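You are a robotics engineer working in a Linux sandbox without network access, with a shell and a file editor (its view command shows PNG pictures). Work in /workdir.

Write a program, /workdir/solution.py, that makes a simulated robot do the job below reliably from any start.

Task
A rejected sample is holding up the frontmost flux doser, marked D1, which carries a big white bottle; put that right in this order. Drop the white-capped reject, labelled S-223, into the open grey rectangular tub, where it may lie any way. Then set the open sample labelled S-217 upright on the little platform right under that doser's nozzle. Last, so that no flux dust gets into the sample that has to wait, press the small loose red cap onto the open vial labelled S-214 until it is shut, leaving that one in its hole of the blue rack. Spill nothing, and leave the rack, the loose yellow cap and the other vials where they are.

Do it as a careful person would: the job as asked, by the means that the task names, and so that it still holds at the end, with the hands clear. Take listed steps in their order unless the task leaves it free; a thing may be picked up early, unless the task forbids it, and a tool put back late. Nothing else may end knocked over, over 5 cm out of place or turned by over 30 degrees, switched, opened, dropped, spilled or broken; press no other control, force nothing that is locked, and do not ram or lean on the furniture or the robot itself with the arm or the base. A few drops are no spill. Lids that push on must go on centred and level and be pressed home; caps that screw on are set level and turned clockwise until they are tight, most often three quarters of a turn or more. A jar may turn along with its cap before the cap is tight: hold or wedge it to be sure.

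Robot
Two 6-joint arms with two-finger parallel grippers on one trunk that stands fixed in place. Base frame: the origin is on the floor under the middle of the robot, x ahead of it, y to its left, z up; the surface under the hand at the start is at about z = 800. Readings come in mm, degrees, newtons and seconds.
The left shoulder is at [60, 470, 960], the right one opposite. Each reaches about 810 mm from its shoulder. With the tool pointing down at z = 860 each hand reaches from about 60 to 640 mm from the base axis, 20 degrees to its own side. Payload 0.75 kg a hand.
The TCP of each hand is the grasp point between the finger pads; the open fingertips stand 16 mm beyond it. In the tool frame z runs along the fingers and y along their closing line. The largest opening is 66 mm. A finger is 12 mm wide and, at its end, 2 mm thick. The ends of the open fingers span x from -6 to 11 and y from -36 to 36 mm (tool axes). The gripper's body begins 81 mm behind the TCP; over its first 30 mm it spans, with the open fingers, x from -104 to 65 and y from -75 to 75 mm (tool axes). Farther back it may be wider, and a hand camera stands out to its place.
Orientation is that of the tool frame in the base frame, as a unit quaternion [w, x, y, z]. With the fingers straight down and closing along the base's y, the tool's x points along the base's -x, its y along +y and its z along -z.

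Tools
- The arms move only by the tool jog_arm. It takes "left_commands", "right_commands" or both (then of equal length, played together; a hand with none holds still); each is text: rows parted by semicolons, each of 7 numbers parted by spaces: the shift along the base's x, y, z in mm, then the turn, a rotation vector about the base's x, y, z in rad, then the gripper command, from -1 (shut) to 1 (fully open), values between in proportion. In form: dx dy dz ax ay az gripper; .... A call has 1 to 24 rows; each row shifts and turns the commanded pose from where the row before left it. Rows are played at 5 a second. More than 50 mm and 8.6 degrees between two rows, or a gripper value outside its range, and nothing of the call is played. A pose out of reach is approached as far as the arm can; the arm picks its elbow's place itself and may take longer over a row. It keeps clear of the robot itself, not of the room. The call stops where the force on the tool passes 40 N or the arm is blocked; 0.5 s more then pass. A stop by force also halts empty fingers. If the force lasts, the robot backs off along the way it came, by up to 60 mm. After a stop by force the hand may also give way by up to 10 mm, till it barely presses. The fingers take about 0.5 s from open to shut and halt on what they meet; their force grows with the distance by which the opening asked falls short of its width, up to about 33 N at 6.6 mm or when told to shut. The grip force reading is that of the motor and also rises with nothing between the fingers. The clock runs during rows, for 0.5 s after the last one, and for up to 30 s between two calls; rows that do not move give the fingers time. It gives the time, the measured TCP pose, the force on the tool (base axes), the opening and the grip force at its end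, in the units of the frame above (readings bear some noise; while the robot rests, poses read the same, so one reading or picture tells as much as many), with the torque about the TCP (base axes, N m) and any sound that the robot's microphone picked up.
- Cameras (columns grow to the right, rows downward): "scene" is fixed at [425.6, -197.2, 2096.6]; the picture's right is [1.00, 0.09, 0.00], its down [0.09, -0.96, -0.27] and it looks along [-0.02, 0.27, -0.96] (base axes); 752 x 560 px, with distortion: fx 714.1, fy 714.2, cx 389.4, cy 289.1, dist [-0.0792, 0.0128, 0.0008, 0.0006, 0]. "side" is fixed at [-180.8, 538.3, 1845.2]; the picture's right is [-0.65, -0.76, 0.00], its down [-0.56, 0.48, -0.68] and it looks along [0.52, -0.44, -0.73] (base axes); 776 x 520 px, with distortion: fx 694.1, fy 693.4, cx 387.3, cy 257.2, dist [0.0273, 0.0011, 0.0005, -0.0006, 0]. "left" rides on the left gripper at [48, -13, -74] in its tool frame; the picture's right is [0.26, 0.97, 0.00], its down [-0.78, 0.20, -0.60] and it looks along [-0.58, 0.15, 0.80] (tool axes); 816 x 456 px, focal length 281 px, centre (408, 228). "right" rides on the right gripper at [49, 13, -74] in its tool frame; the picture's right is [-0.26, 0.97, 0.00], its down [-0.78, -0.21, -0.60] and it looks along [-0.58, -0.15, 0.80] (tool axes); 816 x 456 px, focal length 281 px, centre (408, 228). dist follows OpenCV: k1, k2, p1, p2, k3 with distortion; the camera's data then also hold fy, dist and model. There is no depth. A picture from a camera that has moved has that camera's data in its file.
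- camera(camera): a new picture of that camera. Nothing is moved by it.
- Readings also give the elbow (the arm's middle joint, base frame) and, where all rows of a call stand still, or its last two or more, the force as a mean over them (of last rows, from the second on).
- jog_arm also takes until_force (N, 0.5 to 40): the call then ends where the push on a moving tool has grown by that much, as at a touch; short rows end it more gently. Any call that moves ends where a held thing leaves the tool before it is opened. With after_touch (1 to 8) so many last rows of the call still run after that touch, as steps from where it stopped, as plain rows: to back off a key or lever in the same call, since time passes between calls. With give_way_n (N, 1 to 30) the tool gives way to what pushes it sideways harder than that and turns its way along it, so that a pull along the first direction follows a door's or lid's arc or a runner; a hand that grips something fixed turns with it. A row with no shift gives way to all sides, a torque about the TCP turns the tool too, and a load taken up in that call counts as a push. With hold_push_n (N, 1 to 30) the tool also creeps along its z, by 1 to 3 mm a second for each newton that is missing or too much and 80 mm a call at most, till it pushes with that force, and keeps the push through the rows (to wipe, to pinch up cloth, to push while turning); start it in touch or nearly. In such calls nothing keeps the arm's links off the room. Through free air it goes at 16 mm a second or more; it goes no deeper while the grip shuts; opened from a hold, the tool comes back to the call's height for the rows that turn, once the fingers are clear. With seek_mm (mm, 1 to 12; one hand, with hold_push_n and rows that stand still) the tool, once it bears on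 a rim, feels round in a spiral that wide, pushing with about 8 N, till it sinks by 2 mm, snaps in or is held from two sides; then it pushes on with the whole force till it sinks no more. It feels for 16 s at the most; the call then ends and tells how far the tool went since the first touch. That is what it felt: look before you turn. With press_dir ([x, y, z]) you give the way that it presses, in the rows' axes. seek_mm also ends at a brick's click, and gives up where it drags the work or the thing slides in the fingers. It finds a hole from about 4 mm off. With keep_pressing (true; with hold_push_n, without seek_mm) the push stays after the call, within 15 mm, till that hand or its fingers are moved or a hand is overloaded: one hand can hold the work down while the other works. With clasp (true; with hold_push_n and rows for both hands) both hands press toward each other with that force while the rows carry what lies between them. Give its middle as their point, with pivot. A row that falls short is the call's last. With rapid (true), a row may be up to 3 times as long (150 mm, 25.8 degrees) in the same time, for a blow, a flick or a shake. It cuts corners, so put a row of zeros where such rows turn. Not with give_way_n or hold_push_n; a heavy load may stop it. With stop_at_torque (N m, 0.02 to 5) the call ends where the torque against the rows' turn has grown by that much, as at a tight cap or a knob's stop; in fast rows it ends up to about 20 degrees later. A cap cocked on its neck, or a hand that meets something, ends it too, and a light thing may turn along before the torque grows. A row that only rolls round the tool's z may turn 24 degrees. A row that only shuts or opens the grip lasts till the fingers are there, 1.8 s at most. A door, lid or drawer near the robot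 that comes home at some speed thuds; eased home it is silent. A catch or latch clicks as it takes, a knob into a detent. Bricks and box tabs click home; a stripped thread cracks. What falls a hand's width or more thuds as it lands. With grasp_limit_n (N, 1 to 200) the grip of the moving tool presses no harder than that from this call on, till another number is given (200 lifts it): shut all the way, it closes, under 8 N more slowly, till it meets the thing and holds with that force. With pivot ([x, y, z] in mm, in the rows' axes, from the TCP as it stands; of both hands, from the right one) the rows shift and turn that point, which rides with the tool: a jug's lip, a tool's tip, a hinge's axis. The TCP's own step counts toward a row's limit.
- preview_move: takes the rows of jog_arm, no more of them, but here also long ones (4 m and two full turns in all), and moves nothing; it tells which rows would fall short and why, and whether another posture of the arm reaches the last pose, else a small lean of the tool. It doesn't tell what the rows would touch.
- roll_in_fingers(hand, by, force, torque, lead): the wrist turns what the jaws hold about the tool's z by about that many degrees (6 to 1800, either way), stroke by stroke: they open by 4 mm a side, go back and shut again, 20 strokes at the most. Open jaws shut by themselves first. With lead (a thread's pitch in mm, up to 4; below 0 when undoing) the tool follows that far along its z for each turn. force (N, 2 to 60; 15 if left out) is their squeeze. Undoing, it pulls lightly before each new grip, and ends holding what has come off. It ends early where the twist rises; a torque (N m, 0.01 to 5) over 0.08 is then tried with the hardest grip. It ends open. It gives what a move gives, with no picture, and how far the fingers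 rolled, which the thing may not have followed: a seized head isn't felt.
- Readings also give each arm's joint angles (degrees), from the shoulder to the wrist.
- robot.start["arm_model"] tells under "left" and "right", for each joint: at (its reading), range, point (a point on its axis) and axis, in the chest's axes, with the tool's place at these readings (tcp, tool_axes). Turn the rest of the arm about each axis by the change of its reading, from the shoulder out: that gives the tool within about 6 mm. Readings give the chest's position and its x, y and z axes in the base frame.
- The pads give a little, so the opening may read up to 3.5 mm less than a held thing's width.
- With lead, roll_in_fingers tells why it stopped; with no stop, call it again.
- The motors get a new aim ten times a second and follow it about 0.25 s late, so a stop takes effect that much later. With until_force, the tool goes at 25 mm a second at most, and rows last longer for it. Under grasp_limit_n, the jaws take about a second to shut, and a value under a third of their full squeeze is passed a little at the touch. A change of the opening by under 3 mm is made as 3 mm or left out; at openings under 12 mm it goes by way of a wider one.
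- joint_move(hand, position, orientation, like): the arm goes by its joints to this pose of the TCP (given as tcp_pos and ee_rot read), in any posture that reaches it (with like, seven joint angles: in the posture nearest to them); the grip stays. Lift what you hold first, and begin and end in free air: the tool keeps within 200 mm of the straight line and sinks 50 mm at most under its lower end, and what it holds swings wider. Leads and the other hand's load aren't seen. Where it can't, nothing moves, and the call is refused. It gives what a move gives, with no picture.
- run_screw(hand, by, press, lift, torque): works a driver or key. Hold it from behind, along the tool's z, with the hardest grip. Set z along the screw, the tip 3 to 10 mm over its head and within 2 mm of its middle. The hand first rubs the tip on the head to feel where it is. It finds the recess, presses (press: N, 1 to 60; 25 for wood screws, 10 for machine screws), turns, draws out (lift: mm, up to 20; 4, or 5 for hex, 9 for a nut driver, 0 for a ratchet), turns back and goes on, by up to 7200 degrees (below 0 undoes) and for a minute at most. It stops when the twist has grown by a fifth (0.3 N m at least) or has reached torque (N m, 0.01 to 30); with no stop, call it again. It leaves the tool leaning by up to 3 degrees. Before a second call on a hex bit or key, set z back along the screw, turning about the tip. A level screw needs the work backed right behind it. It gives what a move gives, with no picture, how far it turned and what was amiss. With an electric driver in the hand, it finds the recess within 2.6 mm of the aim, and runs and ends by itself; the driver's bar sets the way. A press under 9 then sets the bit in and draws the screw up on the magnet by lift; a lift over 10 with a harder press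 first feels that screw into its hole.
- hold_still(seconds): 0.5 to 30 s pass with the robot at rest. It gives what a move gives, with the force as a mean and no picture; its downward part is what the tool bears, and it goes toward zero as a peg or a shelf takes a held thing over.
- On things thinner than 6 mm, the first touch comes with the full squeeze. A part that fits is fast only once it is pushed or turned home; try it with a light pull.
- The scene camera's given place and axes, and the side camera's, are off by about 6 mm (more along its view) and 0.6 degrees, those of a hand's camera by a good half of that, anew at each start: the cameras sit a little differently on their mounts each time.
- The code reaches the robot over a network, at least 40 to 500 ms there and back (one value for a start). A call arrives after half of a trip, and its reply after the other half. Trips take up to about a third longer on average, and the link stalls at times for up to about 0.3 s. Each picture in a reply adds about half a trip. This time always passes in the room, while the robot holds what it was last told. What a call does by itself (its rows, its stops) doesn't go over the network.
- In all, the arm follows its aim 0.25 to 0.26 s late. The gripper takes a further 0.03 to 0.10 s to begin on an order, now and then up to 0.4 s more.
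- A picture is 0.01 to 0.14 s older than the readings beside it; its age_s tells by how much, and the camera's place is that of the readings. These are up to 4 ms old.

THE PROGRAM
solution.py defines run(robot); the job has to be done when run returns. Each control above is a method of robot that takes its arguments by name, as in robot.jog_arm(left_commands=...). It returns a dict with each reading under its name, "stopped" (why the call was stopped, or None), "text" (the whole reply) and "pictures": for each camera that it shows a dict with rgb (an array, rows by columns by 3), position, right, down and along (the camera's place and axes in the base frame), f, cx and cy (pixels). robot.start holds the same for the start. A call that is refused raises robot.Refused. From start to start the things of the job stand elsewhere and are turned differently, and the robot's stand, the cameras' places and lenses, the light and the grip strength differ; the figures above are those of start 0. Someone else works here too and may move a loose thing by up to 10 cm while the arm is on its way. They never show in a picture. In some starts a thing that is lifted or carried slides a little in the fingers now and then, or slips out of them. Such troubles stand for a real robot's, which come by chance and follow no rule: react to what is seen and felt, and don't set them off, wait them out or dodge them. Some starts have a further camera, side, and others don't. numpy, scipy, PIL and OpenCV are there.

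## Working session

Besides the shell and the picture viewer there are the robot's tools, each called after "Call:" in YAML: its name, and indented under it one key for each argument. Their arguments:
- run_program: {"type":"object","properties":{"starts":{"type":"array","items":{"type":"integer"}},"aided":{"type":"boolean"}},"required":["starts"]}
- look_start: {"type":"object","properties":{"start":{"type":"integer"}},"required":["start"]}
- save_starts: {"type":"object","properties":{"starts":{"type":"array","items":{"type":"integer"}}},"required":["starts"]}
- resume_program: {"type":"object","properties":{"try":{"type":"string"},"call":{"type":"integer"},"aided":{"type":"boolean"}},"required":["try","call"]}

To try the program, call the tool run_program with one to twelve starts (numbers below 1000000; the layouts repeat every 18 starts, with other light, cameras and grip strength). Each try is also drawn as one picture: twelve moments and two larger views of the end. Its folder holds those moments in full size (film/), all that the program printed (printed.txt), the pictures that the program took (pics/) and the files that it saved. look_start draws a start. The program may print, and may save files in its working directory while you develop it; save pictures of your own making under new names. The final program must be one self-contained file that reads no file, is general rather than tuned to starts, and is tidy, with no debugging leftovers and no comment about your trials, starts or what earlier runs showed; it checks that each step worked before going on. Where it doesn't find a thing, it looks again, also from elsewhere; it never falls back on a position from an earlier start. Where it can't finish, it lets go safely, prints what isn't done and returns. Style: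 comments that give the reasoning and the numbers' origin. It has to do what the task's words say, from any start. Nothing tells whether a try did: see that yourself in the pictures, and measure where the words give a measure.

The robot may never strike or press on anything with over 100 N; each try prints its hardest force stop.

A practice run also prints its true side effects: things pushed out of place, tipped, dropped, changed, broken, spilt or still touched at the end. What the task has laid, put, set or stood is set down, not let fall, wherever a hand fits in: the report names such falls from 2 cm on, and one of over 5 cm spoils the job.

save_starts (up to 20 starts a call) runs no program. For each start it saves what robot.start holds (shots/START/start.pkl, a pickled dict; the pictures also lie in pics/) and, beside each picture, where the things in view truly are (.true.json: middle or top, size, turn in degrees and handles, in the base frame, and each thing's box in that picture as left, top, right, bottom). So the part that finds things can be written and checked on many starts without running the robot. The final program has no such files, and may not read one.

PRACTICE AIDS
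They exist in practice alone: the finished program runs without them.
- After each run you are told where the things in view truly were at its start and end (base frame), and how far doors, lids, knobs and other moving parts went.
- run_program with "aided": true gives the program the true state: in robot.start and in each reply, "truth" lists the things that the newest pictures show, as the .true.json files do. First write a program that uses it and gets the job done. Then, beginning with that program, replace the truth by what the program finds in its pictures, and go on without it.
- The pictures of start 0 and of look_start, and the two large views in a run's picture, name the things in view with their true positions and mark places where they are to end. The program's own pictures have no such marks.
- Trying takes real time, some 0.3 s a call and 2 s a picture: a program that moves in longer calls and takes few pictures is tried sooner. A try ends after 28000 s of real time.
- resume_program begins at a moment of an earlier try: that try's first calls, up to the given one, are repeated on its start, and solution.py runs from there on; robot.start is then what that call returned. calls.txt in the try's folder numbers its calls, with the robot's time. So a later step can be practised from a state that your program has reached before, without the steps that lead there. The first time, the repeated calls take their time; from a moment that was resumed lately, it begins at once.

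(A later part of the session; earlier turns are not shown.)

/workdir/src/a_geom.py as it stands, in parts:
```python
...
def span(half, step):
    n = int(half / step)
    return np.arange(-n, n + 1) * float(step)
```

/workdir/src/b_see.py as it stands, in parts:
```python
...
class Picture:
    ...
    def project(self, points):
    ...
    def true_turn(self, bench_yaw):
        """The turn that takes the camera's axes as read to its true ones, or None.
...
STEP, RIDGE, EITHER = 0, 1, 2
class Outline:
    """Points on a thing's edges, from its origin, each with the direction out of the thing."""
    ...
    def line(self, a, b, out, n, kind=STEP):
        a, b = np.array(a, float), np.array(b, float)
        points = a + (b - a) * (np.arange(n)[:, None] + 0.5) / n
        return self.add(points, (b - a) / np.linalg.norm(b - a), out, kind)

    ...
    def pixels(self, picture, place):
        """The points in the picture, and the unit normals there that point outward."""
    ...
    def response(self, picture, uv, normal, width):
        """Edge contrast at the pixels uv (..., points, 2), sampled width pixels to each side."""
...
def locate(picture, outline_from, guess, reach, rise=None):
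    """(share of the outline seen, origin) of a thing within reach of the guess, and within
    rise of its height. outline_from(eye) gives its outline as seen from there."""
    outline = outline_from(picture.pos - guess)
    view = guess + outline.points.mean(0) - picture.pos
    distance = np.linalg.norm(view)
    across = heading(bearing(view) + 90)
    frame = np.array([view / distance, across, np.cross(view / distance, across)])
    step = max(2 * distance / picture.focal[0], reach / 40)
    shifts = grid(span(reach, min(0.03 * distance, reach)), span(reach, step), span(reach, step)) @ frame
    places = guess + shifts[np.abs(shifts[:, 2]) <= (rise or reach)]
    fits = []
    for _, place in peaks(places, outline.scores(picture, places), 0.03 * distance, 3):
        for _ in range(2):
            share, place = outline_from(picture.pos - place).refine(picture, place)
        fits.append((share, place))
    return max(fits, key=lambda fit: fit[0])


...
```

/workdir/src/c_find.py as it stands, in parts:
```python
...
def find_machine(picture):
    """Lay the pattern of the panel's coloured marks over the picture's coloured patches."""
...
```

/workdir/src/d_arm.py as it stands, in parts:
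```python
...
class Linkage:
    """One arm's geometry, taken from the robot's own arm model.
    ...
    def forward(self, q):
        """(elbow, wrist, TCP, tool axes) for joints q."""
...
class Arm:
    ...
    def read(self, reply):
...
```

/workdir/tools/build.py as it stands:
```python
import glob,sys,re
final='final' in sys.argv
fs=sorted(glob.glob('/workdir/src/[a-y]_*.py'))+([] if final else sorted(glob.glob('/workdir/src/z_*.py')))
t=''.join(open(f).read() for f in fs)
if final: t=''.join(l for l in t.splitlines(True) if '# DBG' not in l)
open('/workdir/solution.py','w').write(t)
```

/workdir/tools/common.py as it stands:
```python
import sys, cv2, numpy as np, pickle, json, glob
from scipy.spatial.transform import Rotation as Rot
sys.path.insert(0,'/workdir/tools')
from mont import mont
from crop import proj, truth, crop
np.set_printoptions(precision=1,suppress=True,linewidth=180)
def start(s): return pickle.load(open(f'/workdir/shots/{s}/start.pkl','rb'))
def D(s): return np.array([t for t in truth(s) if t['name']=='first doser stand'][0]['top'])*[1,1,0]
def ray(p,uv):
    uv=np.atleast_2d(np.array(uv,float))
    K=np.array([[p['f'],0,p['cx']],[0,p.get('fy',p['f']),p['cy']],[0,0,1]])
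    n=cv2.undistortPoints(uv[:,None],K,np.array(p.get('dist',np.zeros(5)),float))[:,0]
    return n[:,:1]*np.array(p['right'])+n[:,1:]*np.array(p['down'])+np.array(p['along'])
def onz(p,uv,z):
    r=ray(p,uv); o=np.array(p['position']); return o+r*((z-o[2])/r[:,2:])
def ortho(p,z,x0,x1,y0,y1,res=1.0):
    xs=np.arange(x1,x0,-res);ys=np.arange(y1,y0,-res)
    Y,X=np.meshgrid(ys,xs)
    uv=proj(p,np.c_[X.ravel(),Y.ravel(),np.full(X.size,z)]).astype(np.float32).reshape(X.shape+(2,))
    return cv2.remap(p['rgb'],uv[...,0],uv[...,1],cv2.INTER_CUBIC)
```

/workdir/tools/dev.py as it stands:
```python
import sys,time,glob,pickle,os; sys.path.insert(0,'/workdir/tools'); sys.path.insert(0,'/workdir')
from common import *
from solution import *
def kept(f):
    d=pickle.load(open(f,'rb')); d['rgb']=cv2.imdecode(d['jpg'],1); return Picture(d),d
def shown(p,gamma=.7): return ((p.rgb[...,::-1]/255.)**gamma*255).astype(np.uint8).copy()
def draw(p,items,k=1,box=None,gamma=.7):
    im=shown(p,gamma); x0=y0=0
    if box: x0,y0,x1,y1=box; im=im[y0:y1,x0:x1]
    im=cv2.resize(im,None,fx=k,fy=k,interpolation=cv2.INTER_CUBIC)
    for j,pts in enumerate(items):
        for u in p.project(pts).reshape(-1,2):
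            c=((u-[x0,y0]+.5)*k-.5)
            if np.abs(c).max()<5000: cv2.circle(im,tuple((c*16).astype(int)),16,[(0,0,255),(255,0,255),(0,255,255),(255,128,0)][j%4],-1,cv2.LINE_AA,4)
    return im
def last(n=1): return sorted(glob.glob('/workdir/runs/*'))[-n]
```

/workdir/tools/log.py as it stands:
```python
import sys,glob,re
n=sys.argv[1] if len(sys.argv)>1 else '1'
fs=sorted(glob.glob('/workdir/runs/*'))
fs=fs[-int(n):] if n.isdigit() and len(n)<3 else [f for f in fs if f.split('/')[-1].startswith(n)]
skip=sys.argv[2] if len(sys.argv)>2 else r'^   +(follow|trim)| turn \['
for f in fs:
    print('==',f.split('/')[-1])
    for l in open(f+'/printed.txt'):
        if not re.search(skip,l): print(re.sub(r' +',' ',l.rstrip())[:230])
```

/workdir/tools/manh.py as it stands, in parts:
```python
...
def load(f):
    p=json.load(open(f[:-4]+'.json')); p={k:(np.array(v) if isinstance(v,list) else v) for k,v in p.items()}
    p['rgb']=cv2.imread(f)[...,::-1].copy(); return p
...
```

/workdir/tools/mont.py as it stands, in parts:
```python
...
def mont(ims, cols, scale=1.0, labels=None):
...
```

```bash
cd /workdir && python3 tools/log.py 015 ' turn \[|follow' | head -16 | cut -c1-170; cat > /tmp/k.py <<'E'
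exec(open('/workdir/tools/dev.py').read())
np.set_printoptions(precision=2)
L=[l for l in pickle.load(open(last()+'/log.pkl','rb')) if l[0]=='right']
link=Linkage(start(9),'right'); print(link.upper,link.fore,link.hand)
X=[];Y=[]
for h,q,c,F,T,st,o in L:
    _,_,tcp,ax=link.forward(np.r_[[q],q+np.eye(6)*1e-5])
    Jv=(tcp[1:]-tcp[0])*100; Jw=np.array([Rotation.from_matrix(a@ax[0].T).as_rotvec() for a in ax[1:]])*1e5
    X.append(c-q); Y.append(-(Jv@F+Jw@np.array(T)))
X=np.array(X);Y=np.array(Y)
for j in range(6):
    A=np.c_[X[:,j],np.ones(len(X))]; k,*_=np.linalg.lstsq(A,Y[:,j],rcond=None); print(j,k,np.std(Y[:,j]-A@k),np.std(Y[:,j]),'range',Y[:-12,j].min(),Y[:-12,j].max())
for x,y in list(zip(X,Y))[-13:]: print(np.degrees(x),y)
E
python3 /tmp/k.py
```

```text
== 015_start9
plan 27.98 [351.9 -64.9 817.2 20. 65. ]
cap_view 1.00 [-5.8 2.8 -1.1]
cap_hover 1.00 [-0.7 1.4 -1.2]
 trim 3 err [-1.1 0.7 -0.2]
 trim 3 err [-0.2 0.8 -0.9]
low tcp [351.7 -64.1 822.3] here [19. 65.2] F [ -5.6 -11.9 2.7] T [35. -8. 18.] gap 56.10 dq [-1.3 1.5 -8.7 5. 0.7 -7. ]
touch tcp [352.7 -63. 821.5] here [19.7 64.2] F [ 0.1 4.5 17.2] T [-91. 6. -66.] gap 56.50 dq [ -2.8 12.6 -2.5 11.9 -5. -14.2]
eased tcp [353.6 -62.9 822.3] here [19.5 63.8] F [ 3.7 6.1 -6.8] T [-10. 10. -13.] gap 56.10 dq [ -1. -18.5 -9.1 10.1 -0.2 -11.8]
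at 0.98 [-0.1 -0.2 -0.1] [ 5.9 -1.5 13.3]
44 tcp [352.9 -62.2 822.6] here [19.7 63.5] F [ 4.7 9.4 -8.3] T [-38. -3. -12.] gap 44.00 dq [ -1.7 -17.9 -9.5 9.7 1. -9.9]
shut tcp [353.4 -61.9 823.2] here [19.5 63.4] F [ 2.7 8.4 -1.6] T [-17. -5. -3.] gap 35.40 dq [ -1.2 -17.7 -8.6 8.6 0.9 -10.6]
rim 45 1.00 [ 2.6 -3.8 -1.4] cap 0.47 [ 5.1 -1.4 16.6]
rim 25 0.70 [-0.2 1.4 1.9] cap 0.84 [ 5.8 -1.5 14.7]
rim 12 0.40 [-0.2 0.3 -1.3] cap 0.81 [ 5.7 -1.5 14.9]
rim 5 0.44 [-0.1 0.2 -0.5] cap 0.88 [ 5.8 -1.7 14.2]
305.8379309372858 300.006883254368 199.80182681847532
0 [65.35  0.21] 0.7137422923570789 0.7300079096684247 range -1.2664588060481219 1.5223858302091478
1 [169.18   1.54] 2.0275023132296655 4.068412168635341 range -4.91701237429467 8.285705236805471
2 [353.47   4.79] 3.1126429483105915 4.832305459321884 range -4.549109371677083 5.789407869288184
3 [ 0.73 -0.05] 0.2182358811134526 0.2187548929916584 range -0.3939438788958752 0.6468532420182767
4 [100.17  -0.48] 1.6072067888312698 2.081483139343663 range -2.9819773218639636 2.2016563477012947
5 [ 0.88 -0.  ] 0.07659816738871517 0.07873666957662291 range -0.19015550417938146 0.08992338141075577
[-0.05  0.43 -1.04 -0.16  0.79  0.1 ] [ 0.52  0.41 -2.39  0.02 -1.21 -0.07]
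[-0.27  0.65 -1.16  0.09  0.42 -0.52] [-0.52  0.37 -2.7  -0.07 -1.75  0.01]
[-0.24  1.09 -0.44  0.15  0.43 -0.44] [-0.1   4.52  3.43 -0.05  0.66  0.01]
[-0.15 -0.09 -0.81 -0.37  1.32 -0.07] [ 0.03  2.96  4.92 -0.06  1.9   0.  ]
[-0.1   0.41 -0.34 -0.83  1.47  0.37] [-0.23  5.17  6.77 -0.2   2.43 -0.04]
[-0.33  1.02 -0.08 -0.24  1.67 -0.56] [ 0.14  7.06  7.45 -0.35  2.93 -0.22]
[-0.03  1.5   0.07 -0.44  1.7   0.42] [ 0.51  6.5   7.41 -0.01  3.07 -0.08]
[-0.08  2.    0.4  -0.3   2.07  0.26] [ 0.91  9.43 10.16  0.01  3.83 -0.07]
[-0.07  2.51  0.69 -0.36  2.34  0.52] [-0.26 11.42 13.5  -0.1   5.17  0.03]
[-0.22 -0.64 -0.69  0.13  0.35 -0.31] [-0.19 -1.81 -3.95 -0.01 -1.78  0.01]
[-0.19 -0.61 -0.71 -0.07  0.6   0.03] [-0.47 -0.22 -1.11 -0.03 -0.82  0.03]
[-0.13 -1.81 -1.03 -0.09  0.49  0.36] [-0.88 -4.19 -2.64 -0.09 -0.24  0.04]
[-0.29 -1.22 -0.23 -4.9  -0.15  4.71] [-0.52 -0.86  3.71 -0.06 -0.12  0.09]
```

```bash
cd /workdir && cat > /tmp/v.py <<'E'
exec(open('/workdir/tools/dev.py').read())
ims=[]
for s,h in ((3,'right'),(9,'right'),(11,'left'),(3,'left')):
    st=start(s); p=Picture(st['pictures'][h]); w,x,y,z=st[h+'_ee_rot']; A=Rotation.from_quat([x,y,z,w]).as_matrix(); t=np.array(st[h+'_tcp_pos'])
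    g=st[h+'_finger_gap']/2
    pts=np.array([(x,sy*g,z) for x in(-6,6) for sy in(-1,1) for z in(16,0)])
    ims.append(draw(p,[pts@A.T+t],1.5,(150,100,670,400),.5))
cv2.imwrite('view/a.png',mont(ims,2,1))
E
python3 /tmp/v.py
```

```text
(no output)
```

View /workdir/view/a.png

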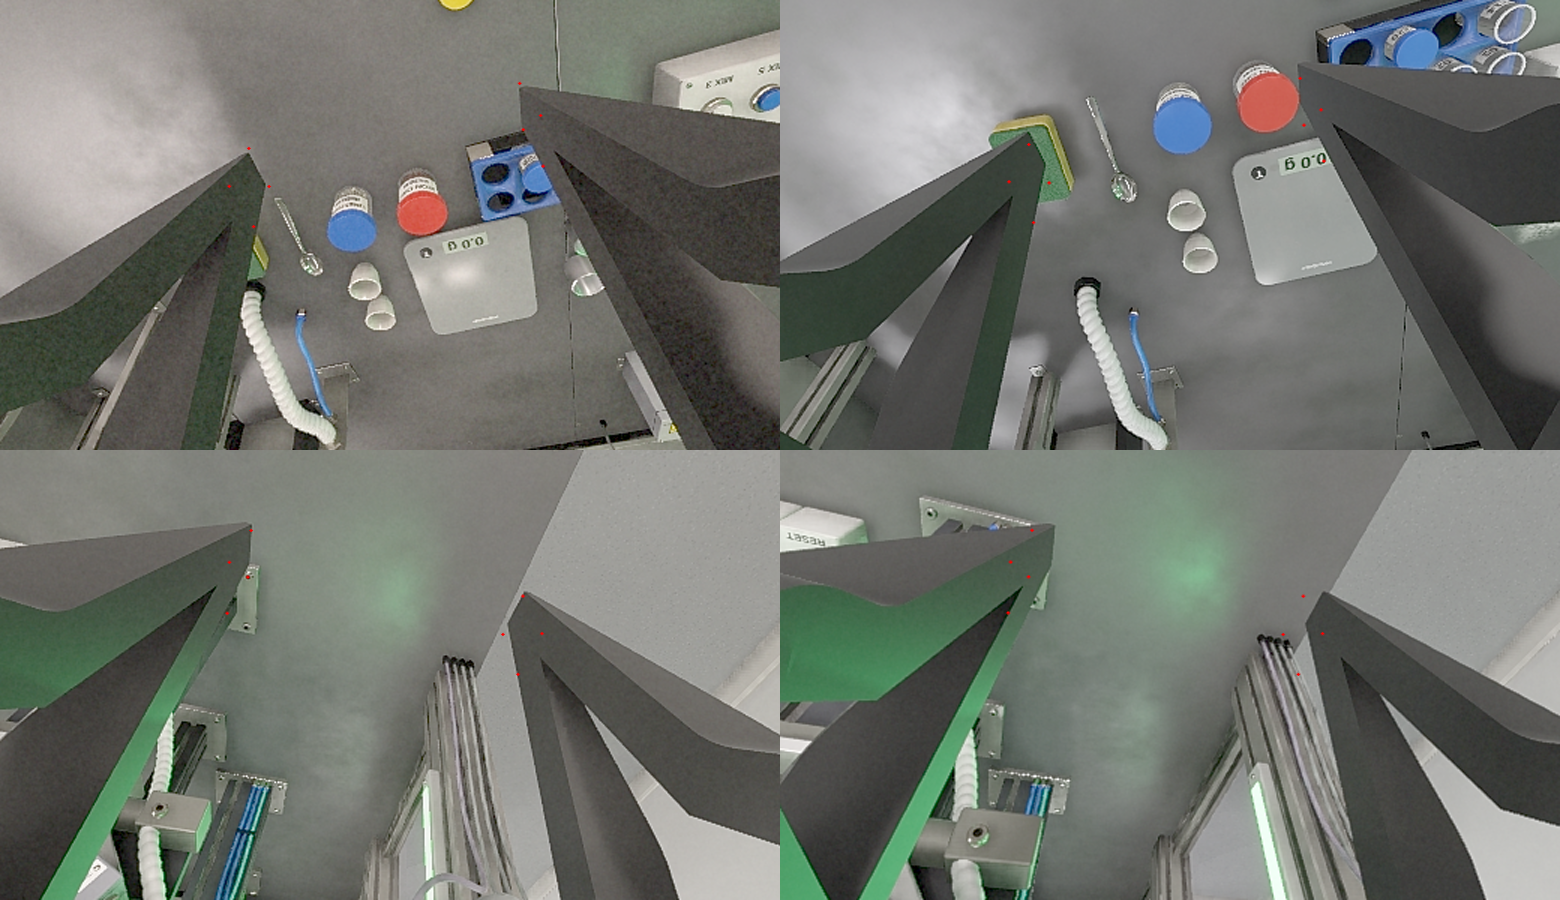

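```bash
cd /workdir && cat > tools/fitfinger.py <<'E'
exec(open('/workdir/tools/dev.py').read())
from scipy.optimize import least_squares
np.set_printoptions(precision=2)
def view(s,h):
    st=start(s); p=Picture(st['pictures'][h]); w,x,y,z=st[h+'_ee_rot']; A=Rotation.from_quat([x,y,z,w]).as_matrix(); t=np.array(st[h+'_tcp_pos'])
    p.pos=A.T@(p.pos-t); p.axes=A.T@p.axes; p.layers={'grey':p.layers['grey']}
    return p,st[h+'_finger_gap']/2
def model(v,g):
    o=Outline(full=.2)
    for s in(-1,1):
        f=lambda x,y,z:(x,s*(g+y),z)
        o.line(f(v[0],v[1],15),f(v[2],v[3],-12),(1,0,0),12,EITHER)
        o.line(f(v[4]-1,0,v[8]),f(v[5]+1,0,v[8]),(0,0,1),6,EITHER)
        o.line(f(v[6],0,14),f(v[7],0,-25),(-1,0,0),14,EITHER)
    return o
v0=np.array([5.3,2,12,7,5.3,-4.5,-5,-16,16.])
p,g=view(3,'right')
def P(u): return np.array(u)/1.5+[150,100]
T=[((520,87),(780,122)),((520,87),(522,131)),((522,131),(700,450)),((248,153),(0,298)),((248,153),(265,186)),((265,186),(215,450))]
def r(v):
    uv=p.project(model(v,g).points); out=[];k=0
    order=[3,4,5,0,1,2] if uv[0,0]<400 else range(6)
    for i,n in zip(order,(12,6,14)*2):
        a,b=P(T[i][0]),P(T[i][1]); d=(b-a)/np.linalg.norm(b-a); out+=list((uv[k:k+n]-a)@[d[1],-d[0]]); k+=n
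    return np.r_[out,(v-v0)*.05]
v=least_squares(r,v0).x; print(v,np.abs(r(v)).max())
V=[view(s,h) for s in range(0,40) for h in('left','right')]
for it in range(3):
    F=[locate(p,lambda e:model(v,g),np.zeros(3),10) for p,g in V]
    good=[i for i,f in enumerate(F) if f[0]>.55]; X=np.array([F[i][1] for i in good])
    print('shares',np.percentile([f[0] for f in F],[0,5,20,50]),'mean',X.mean(0),'std',X.std(0),len(good))
    Tg=[]
    for i in good:
        p,g=V[i]; o=model(v,g); uv,n=o.pixels(p,F[i][1]); offs=span(2.5,.25)
        val=o.response(p,uv+offs[:,None,None]*n,n,1.2); b=val.argmax(0); Tg.append((uv+offs[b][:,None]*n,n,np.clip(val.max(0),0,1)))
    def res(x):
        vv=x[:9]; XX=x[9:].reshape(-1,3); pts={}
        out=[((V[i][0].project(pts.setdefault(V[i][1],None if V[i][1] in pts else model(vv,V[i][1]).points)+XX[k])-Tg[k][0])*Tg[k][1]).sum(1)*Tg[k][2] for k,i in enumerate(good)]
        return np.r_[np.concatenate(out),XX.mean(0)*10,(vv-v)*.1,(vv[8]-16)*20]
    s=least_squares(res,np.r_[v,(X-X.mean(0)).ravel()],loss='soft_l1',f_scale=.5,max_nfev=8); v=s.x[:9]; print(v,np.median(np.abs(s.fun)))
F=[locate(p,lambda e:model(v,g),np.zeros(3),10) for p,g in V]
for s in (3,9,11): print(s,F[2*s],F[2*s+1])
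o=np.argsort([f[0] for f in F])[[0,1,2,3,4,40]]
cv2.imwrite('view/a.png',mont([draw(V[i][0],[model(v,V[i][1]).points+F[i][1]],1.2,(150,100,670,400),.5) for i in o],3,1,['%.2f %s'%F[i] for i in o]))
E
time python3 tools/fitfinger.py
```

```text
[  4.66   1.65   9.97  14.7   10.54   7.01  -5.58 -10.79  14.78] 6.399949098587726
shares [0.48 0.54 0.57 0.62] mean [3.67 0.22 0.58] std [2.62 2.23 3.65] 74
[ 8.49  2.79 13.21 15.56 10.54  7.01 -2.35 -7.48 14.92] 0.6399505021484881
shares [0.55 0.56 0.62 0.66] mean [ 0.19  0.17 -0.21] std [2.81 2.54 3.57] 78
[ 8.77  2.6  14.49 13.5   8.71  4.7  -1.5  -8.48 15.71] 0.4357810225693059
shares [0.57 0.63 0.69 0.76] mean [-0.12  0.14 -0.33] std [2.62 2.24 3.11] 80
[ 8.64  2.43 14.39 13.26  7.4   3.34 -1.26 -9.23 15.46] 0.3630792902168008
3 (0.7689507007598877, array([-0.93,  4.7 ,  1.98])) (0.8618170022964478, array([-3.55, -0.1 , -0.25]))
9 (0.8285505771636963, array([ 1.77, -0.75, -1.76])) (0.8125052452087402, array([-0.63,  0.39,  3.59]))
11 (0.8750901222229004, array([-1.69, -0.17,  1.12])) (0.8241672515869141, array([ 0.29,  1.26, -0.8 ]))
real	0m26.289s
user	0m29.654s
sys	0m1.772s
```

View /workdir/view/a.png

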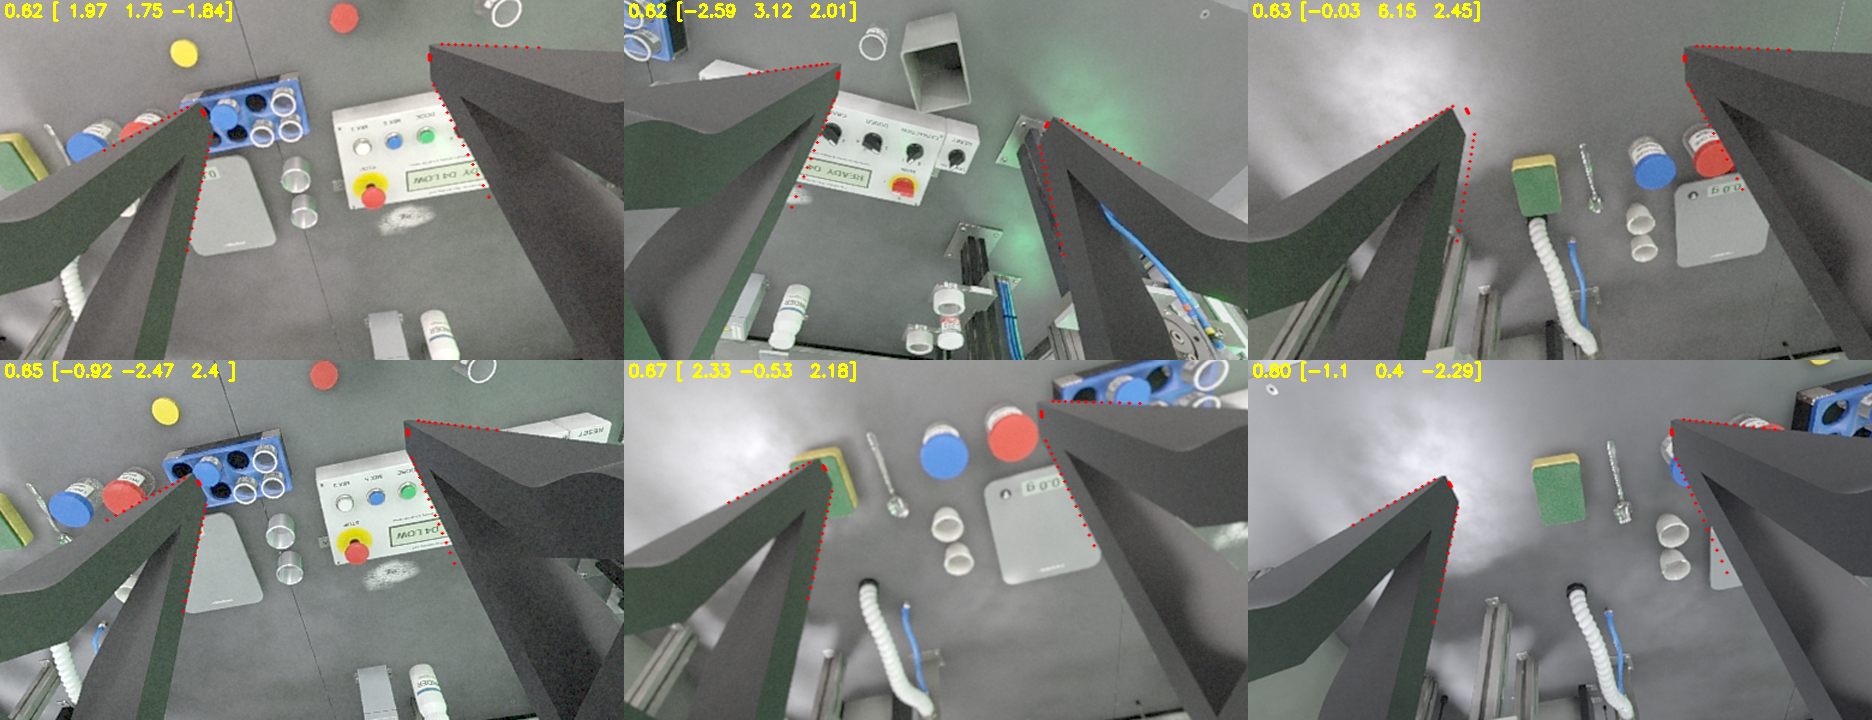

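```bash
cd /workdir && python3 - <<'E'
t=open('tools/fitfinger.py').read()
t=t.replace("o.line(f(v[4]-1,0,v[8]),f(v[5]+1,0,v[8]),(0,0,1),6,EITHER)","o.line(f(v[0]-1.5,v[4],v[8]),f(v[6]+1.5,v[4],v[8]),(0,0,1),6,EITHER)")
t=t.replace("o.line(f(v[6],0,14),f(v[7],0,-25),(-1,0,0),14,EITHER)","o.line(f(v[6],v[5],14),f(v[7],v[9],-25),(-1,0,0),14,EITHER)")
t=t.replace("v0=np.array([5.3,2,12,7,5.3,-4.5,-5,-16,16.])","v0=np.array([5.3,2,12,7,0,0,-5,-16,16.,2])")
t=t.replace("vv=x[:9]; XX=x[9:]","vv=x[:10]; XX=x[10:]").replace("(vv[8]-16)*20","").replace("v=s.x[:9]","v=s.x[:10]").replace("(vv-v)*.1,]","(vv-v)*.1]")
t=t.replace("for it in range(3)","for it in range(4)").replace("[0,1,2,3,4,40]","[0,1,2]")
open('tools/fitfinger.py','w').write(t)
E
time python3 tools/fitfinger.py
```

```text
[  4.65   1.69   9.97  14.69  -0.55  -1.73  -2.18 -22.21  13.45   5.82] 0.3842671522943599
shares [0.6  0.69 0.75 0.8 ] mean [3.72 0.04 0.97] std [2.62 2.26 3.25] 80
[  7.69   2.61  13.32  15.7   -0.75  -0.22  -1.28 -21.35  13.72   7.12] 1.0263405514421136
shares [0.54 0.63 0.7  0.75] mean [0.2  0.07 0.92] std [2.62 2.41 3.26] 79
[  8.1    3.98  13.4   16.26   0.     0.23  -2.16 -17.93  15.94   5.08] 0.2976491675145936
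shares [0.65 0.74 0.82 0.9 ] mean [0.01 0.07 0.1 ] std [2.68 2.36 3.3 ] 80
[  7.07   7.67  12.71  18.72   1.46   2.15  -5.85 -19.79  19.84   5.94] 0.2634583744054311
shares [0.64 0.76 0.85 0.92] mean [ 0.03  0.09 -0.12] std [2.81 2.57 3.35] 80
[  6.42   9.85  11.98  21.19   2.55   3.44  -8.33 -22.31  22.64   7.23] 0.2627982957308397
3 (0.8374905586242676, array([-0.63,  6.13,  1.61])) (0.9751145839691162, array([-3.85, -1.39, -0.39]))
9 (0.9093421697616577, array([ 2.02,  0.4 , -2.17])) (0.9365424513816833, array([-0.31, -0.72,  3.39]))
11 (0.8762966394424438, array([-1.66,  0.96,  0.78])) (0.9406616687774658, array([ 0.4 ,  0.31, -1.05]))
real	0m33.682s
user	0m38.997s
sys	0m1.898s
```

View /workdir/view/a.png

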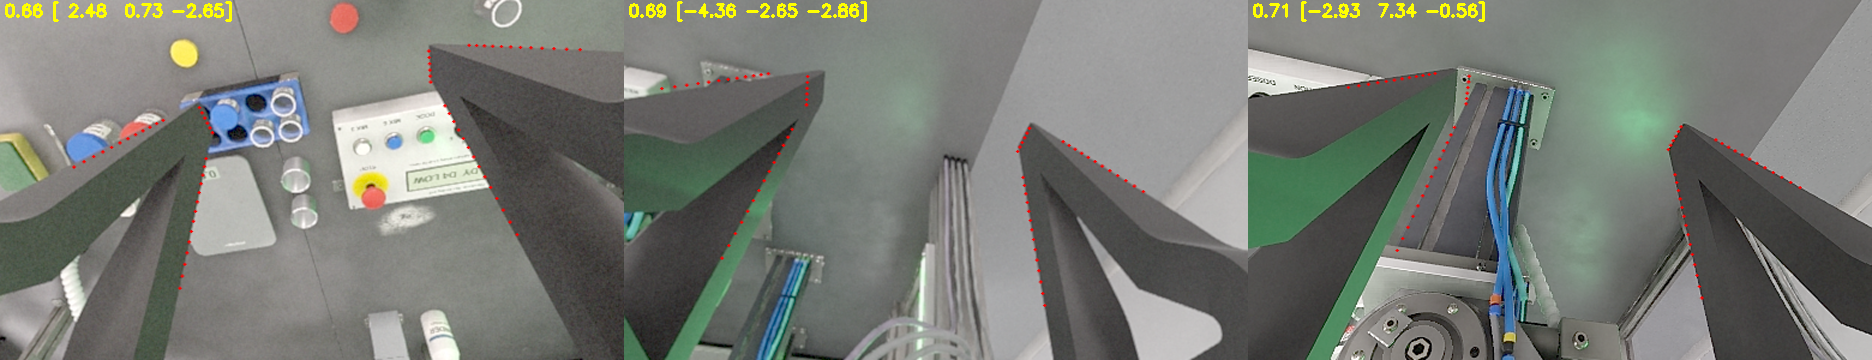

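```bash
cd /workdir && python3 - <<'E'
t=open('tools/fitfinger.py').read()
t=t.replace("v=least_squares(r,v0).x; print(v,np.abs(r(v)).max())","v=np.array([8.1,3.98,13.4,16.26,0.,0.23,-2.16,-17.93,16,5.08])")
t=t.replace("XX.mean(0)*10,(vv-v)*.1]","XX.mean(0)*[100,100,0],(vv-v)*.1,vv[4]*300,(vv[8]-16)*300,vv[5]*100]")
t=t.replace("(X-X.mean(0)).ravel()","X.ravel()").replace("max_nfev=8","max_nfev=20").replace("for it in range(4)","for it in range(3)").replace("f[0]>.55","f[0]>.75")
open('tools/fitfinger.py','w').write(t)
t=open('src/b_see.py').read()
t=t.replace("span(reach, min(0.03 * distance, reach))","span(reach, min(0.02 * distance, reach))").replace("0.03 * distance, 3)","0.02 * distance, 4)")
open('src/b_see.py','w').write(t)
E
python3 tools/build.py; time python3 tools/fitfinger.py
```

```text
shares [0.62 0.75 0.84 0.9 ] mean [ 0.01 -0.04 -0.13] std [2.75 2.2  3.37] 74
[  8.18   4.04  13.73  15.38  -0.     0.    -1.69 -16.13  16.     4.05] 0.2532620520151019
shares [0.66 0.74 0.85 0.92] mean [ 0.05  0.   -0.23] std [2.57 2.23 3.24] 75
[  8.27   3.85  13.86  15.06  -0.     0.    -1.65 -16.01  16.     4.02] 0.252559929956638
shares [0.68 0.77 0.84 0.92] mean [ 0.09  0.04 -0.32] std [2.58 2.2  3.28] 76
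[  8.38   3.76  13.97  14.95  -0.     0.    -1.57 -15.94  16.     4.02] 0.2511195323218094
3 (0.9044394493103027, array([-0.66,  4.71,  1.15])) (0.9644008874893188, array([-3.56, -0.28, -0.69]))
9 (0.9315800666809082, array([ 1.84, -0.62, -2.29])) (0.9532389640808105, array([-0.42,  0.33,  2.87]))
11 (0.9199264049530029, array([-1.55, -0.04,  0.46])) (0.9707527160644531, array([ 0.39,  1.2 , -1.37]))
real	0m41.833s
user	0m49.836s
sys	0m2.160s
```

View /workdir/view/a.png

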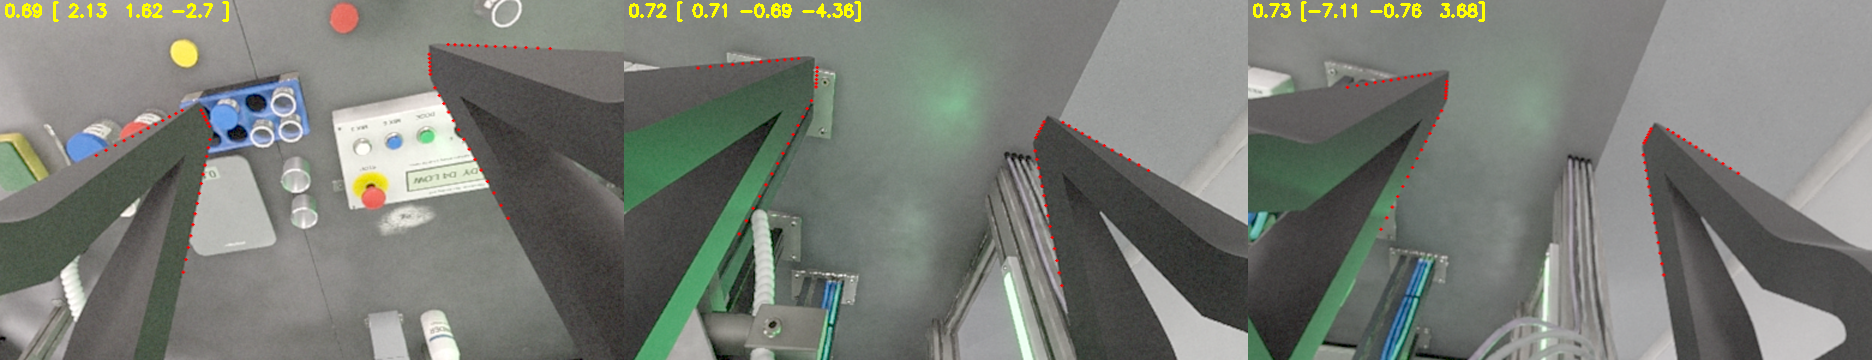

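```bash
cd /workdir && cat > /tmp/v.py <<'E'
exec(open('/workdir/tools/dev.py').read())
ims=[];lab=[]
for s in (3,11,9):
  for tag in ['008_tub_view','009_tub_hover','010_tub_low','011_tub_after']:
    p,d=kept(f'runs/013_start{s}/k{tag}.pkl')
    ims.append(draw(p,[],.85,(150,0,690,330)));lab.append(f'{s} {tag}')
cv2.imwrite('view/a.png',mont(ims,4,1,lab))
E0=[];E1=[]
for s in range(58):
    p=Picture(start(s)['pictures']['scene']); m=find_machine(p); E0.append(np.r_[(m.origin-D(s))[:2],m.yaw])
    t=p.true_turn(m.yaw)
    if t is None: print(s,'none'); continue
    p.axes=t@p.axes; m=find_machine(p); E1.append(np.r_[(m.origin-D(s))[:2],m.yaw])
print(np.std(E0,0),np.abs(E0).max(0),np.mean(E1,0),np.std(E1,0),np.abs(E1).max(0))
print(start(3).keys())
E
python3 /tmp/v.py
```

```text
[8.6 8.2 0.4] [22.6 24.6  1.1] [ 2.5 -4.8 -0.5] [6.1 5.5 0.4] [21.3 18.1  1.4]
dict_keys(['stopped', 'text', 'time_s', 'left_tcp_pos', 'left_ee_rot', 'left_wrist_force', 'left_wrist_torque', 'left_finger_gap', 'left_gripper_force', 'left_joint angles', 'left_elbow', 'right_tcp_pos', 'right_ee_rot', 'right_wrist_force', 'right_wrist_torque', 'right_finger_gap', 'right_gripper_force', 'right_joint angles', 'right_elbow', 'chest position', 'chest axes', 'pictures', 'arm_model'])
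```

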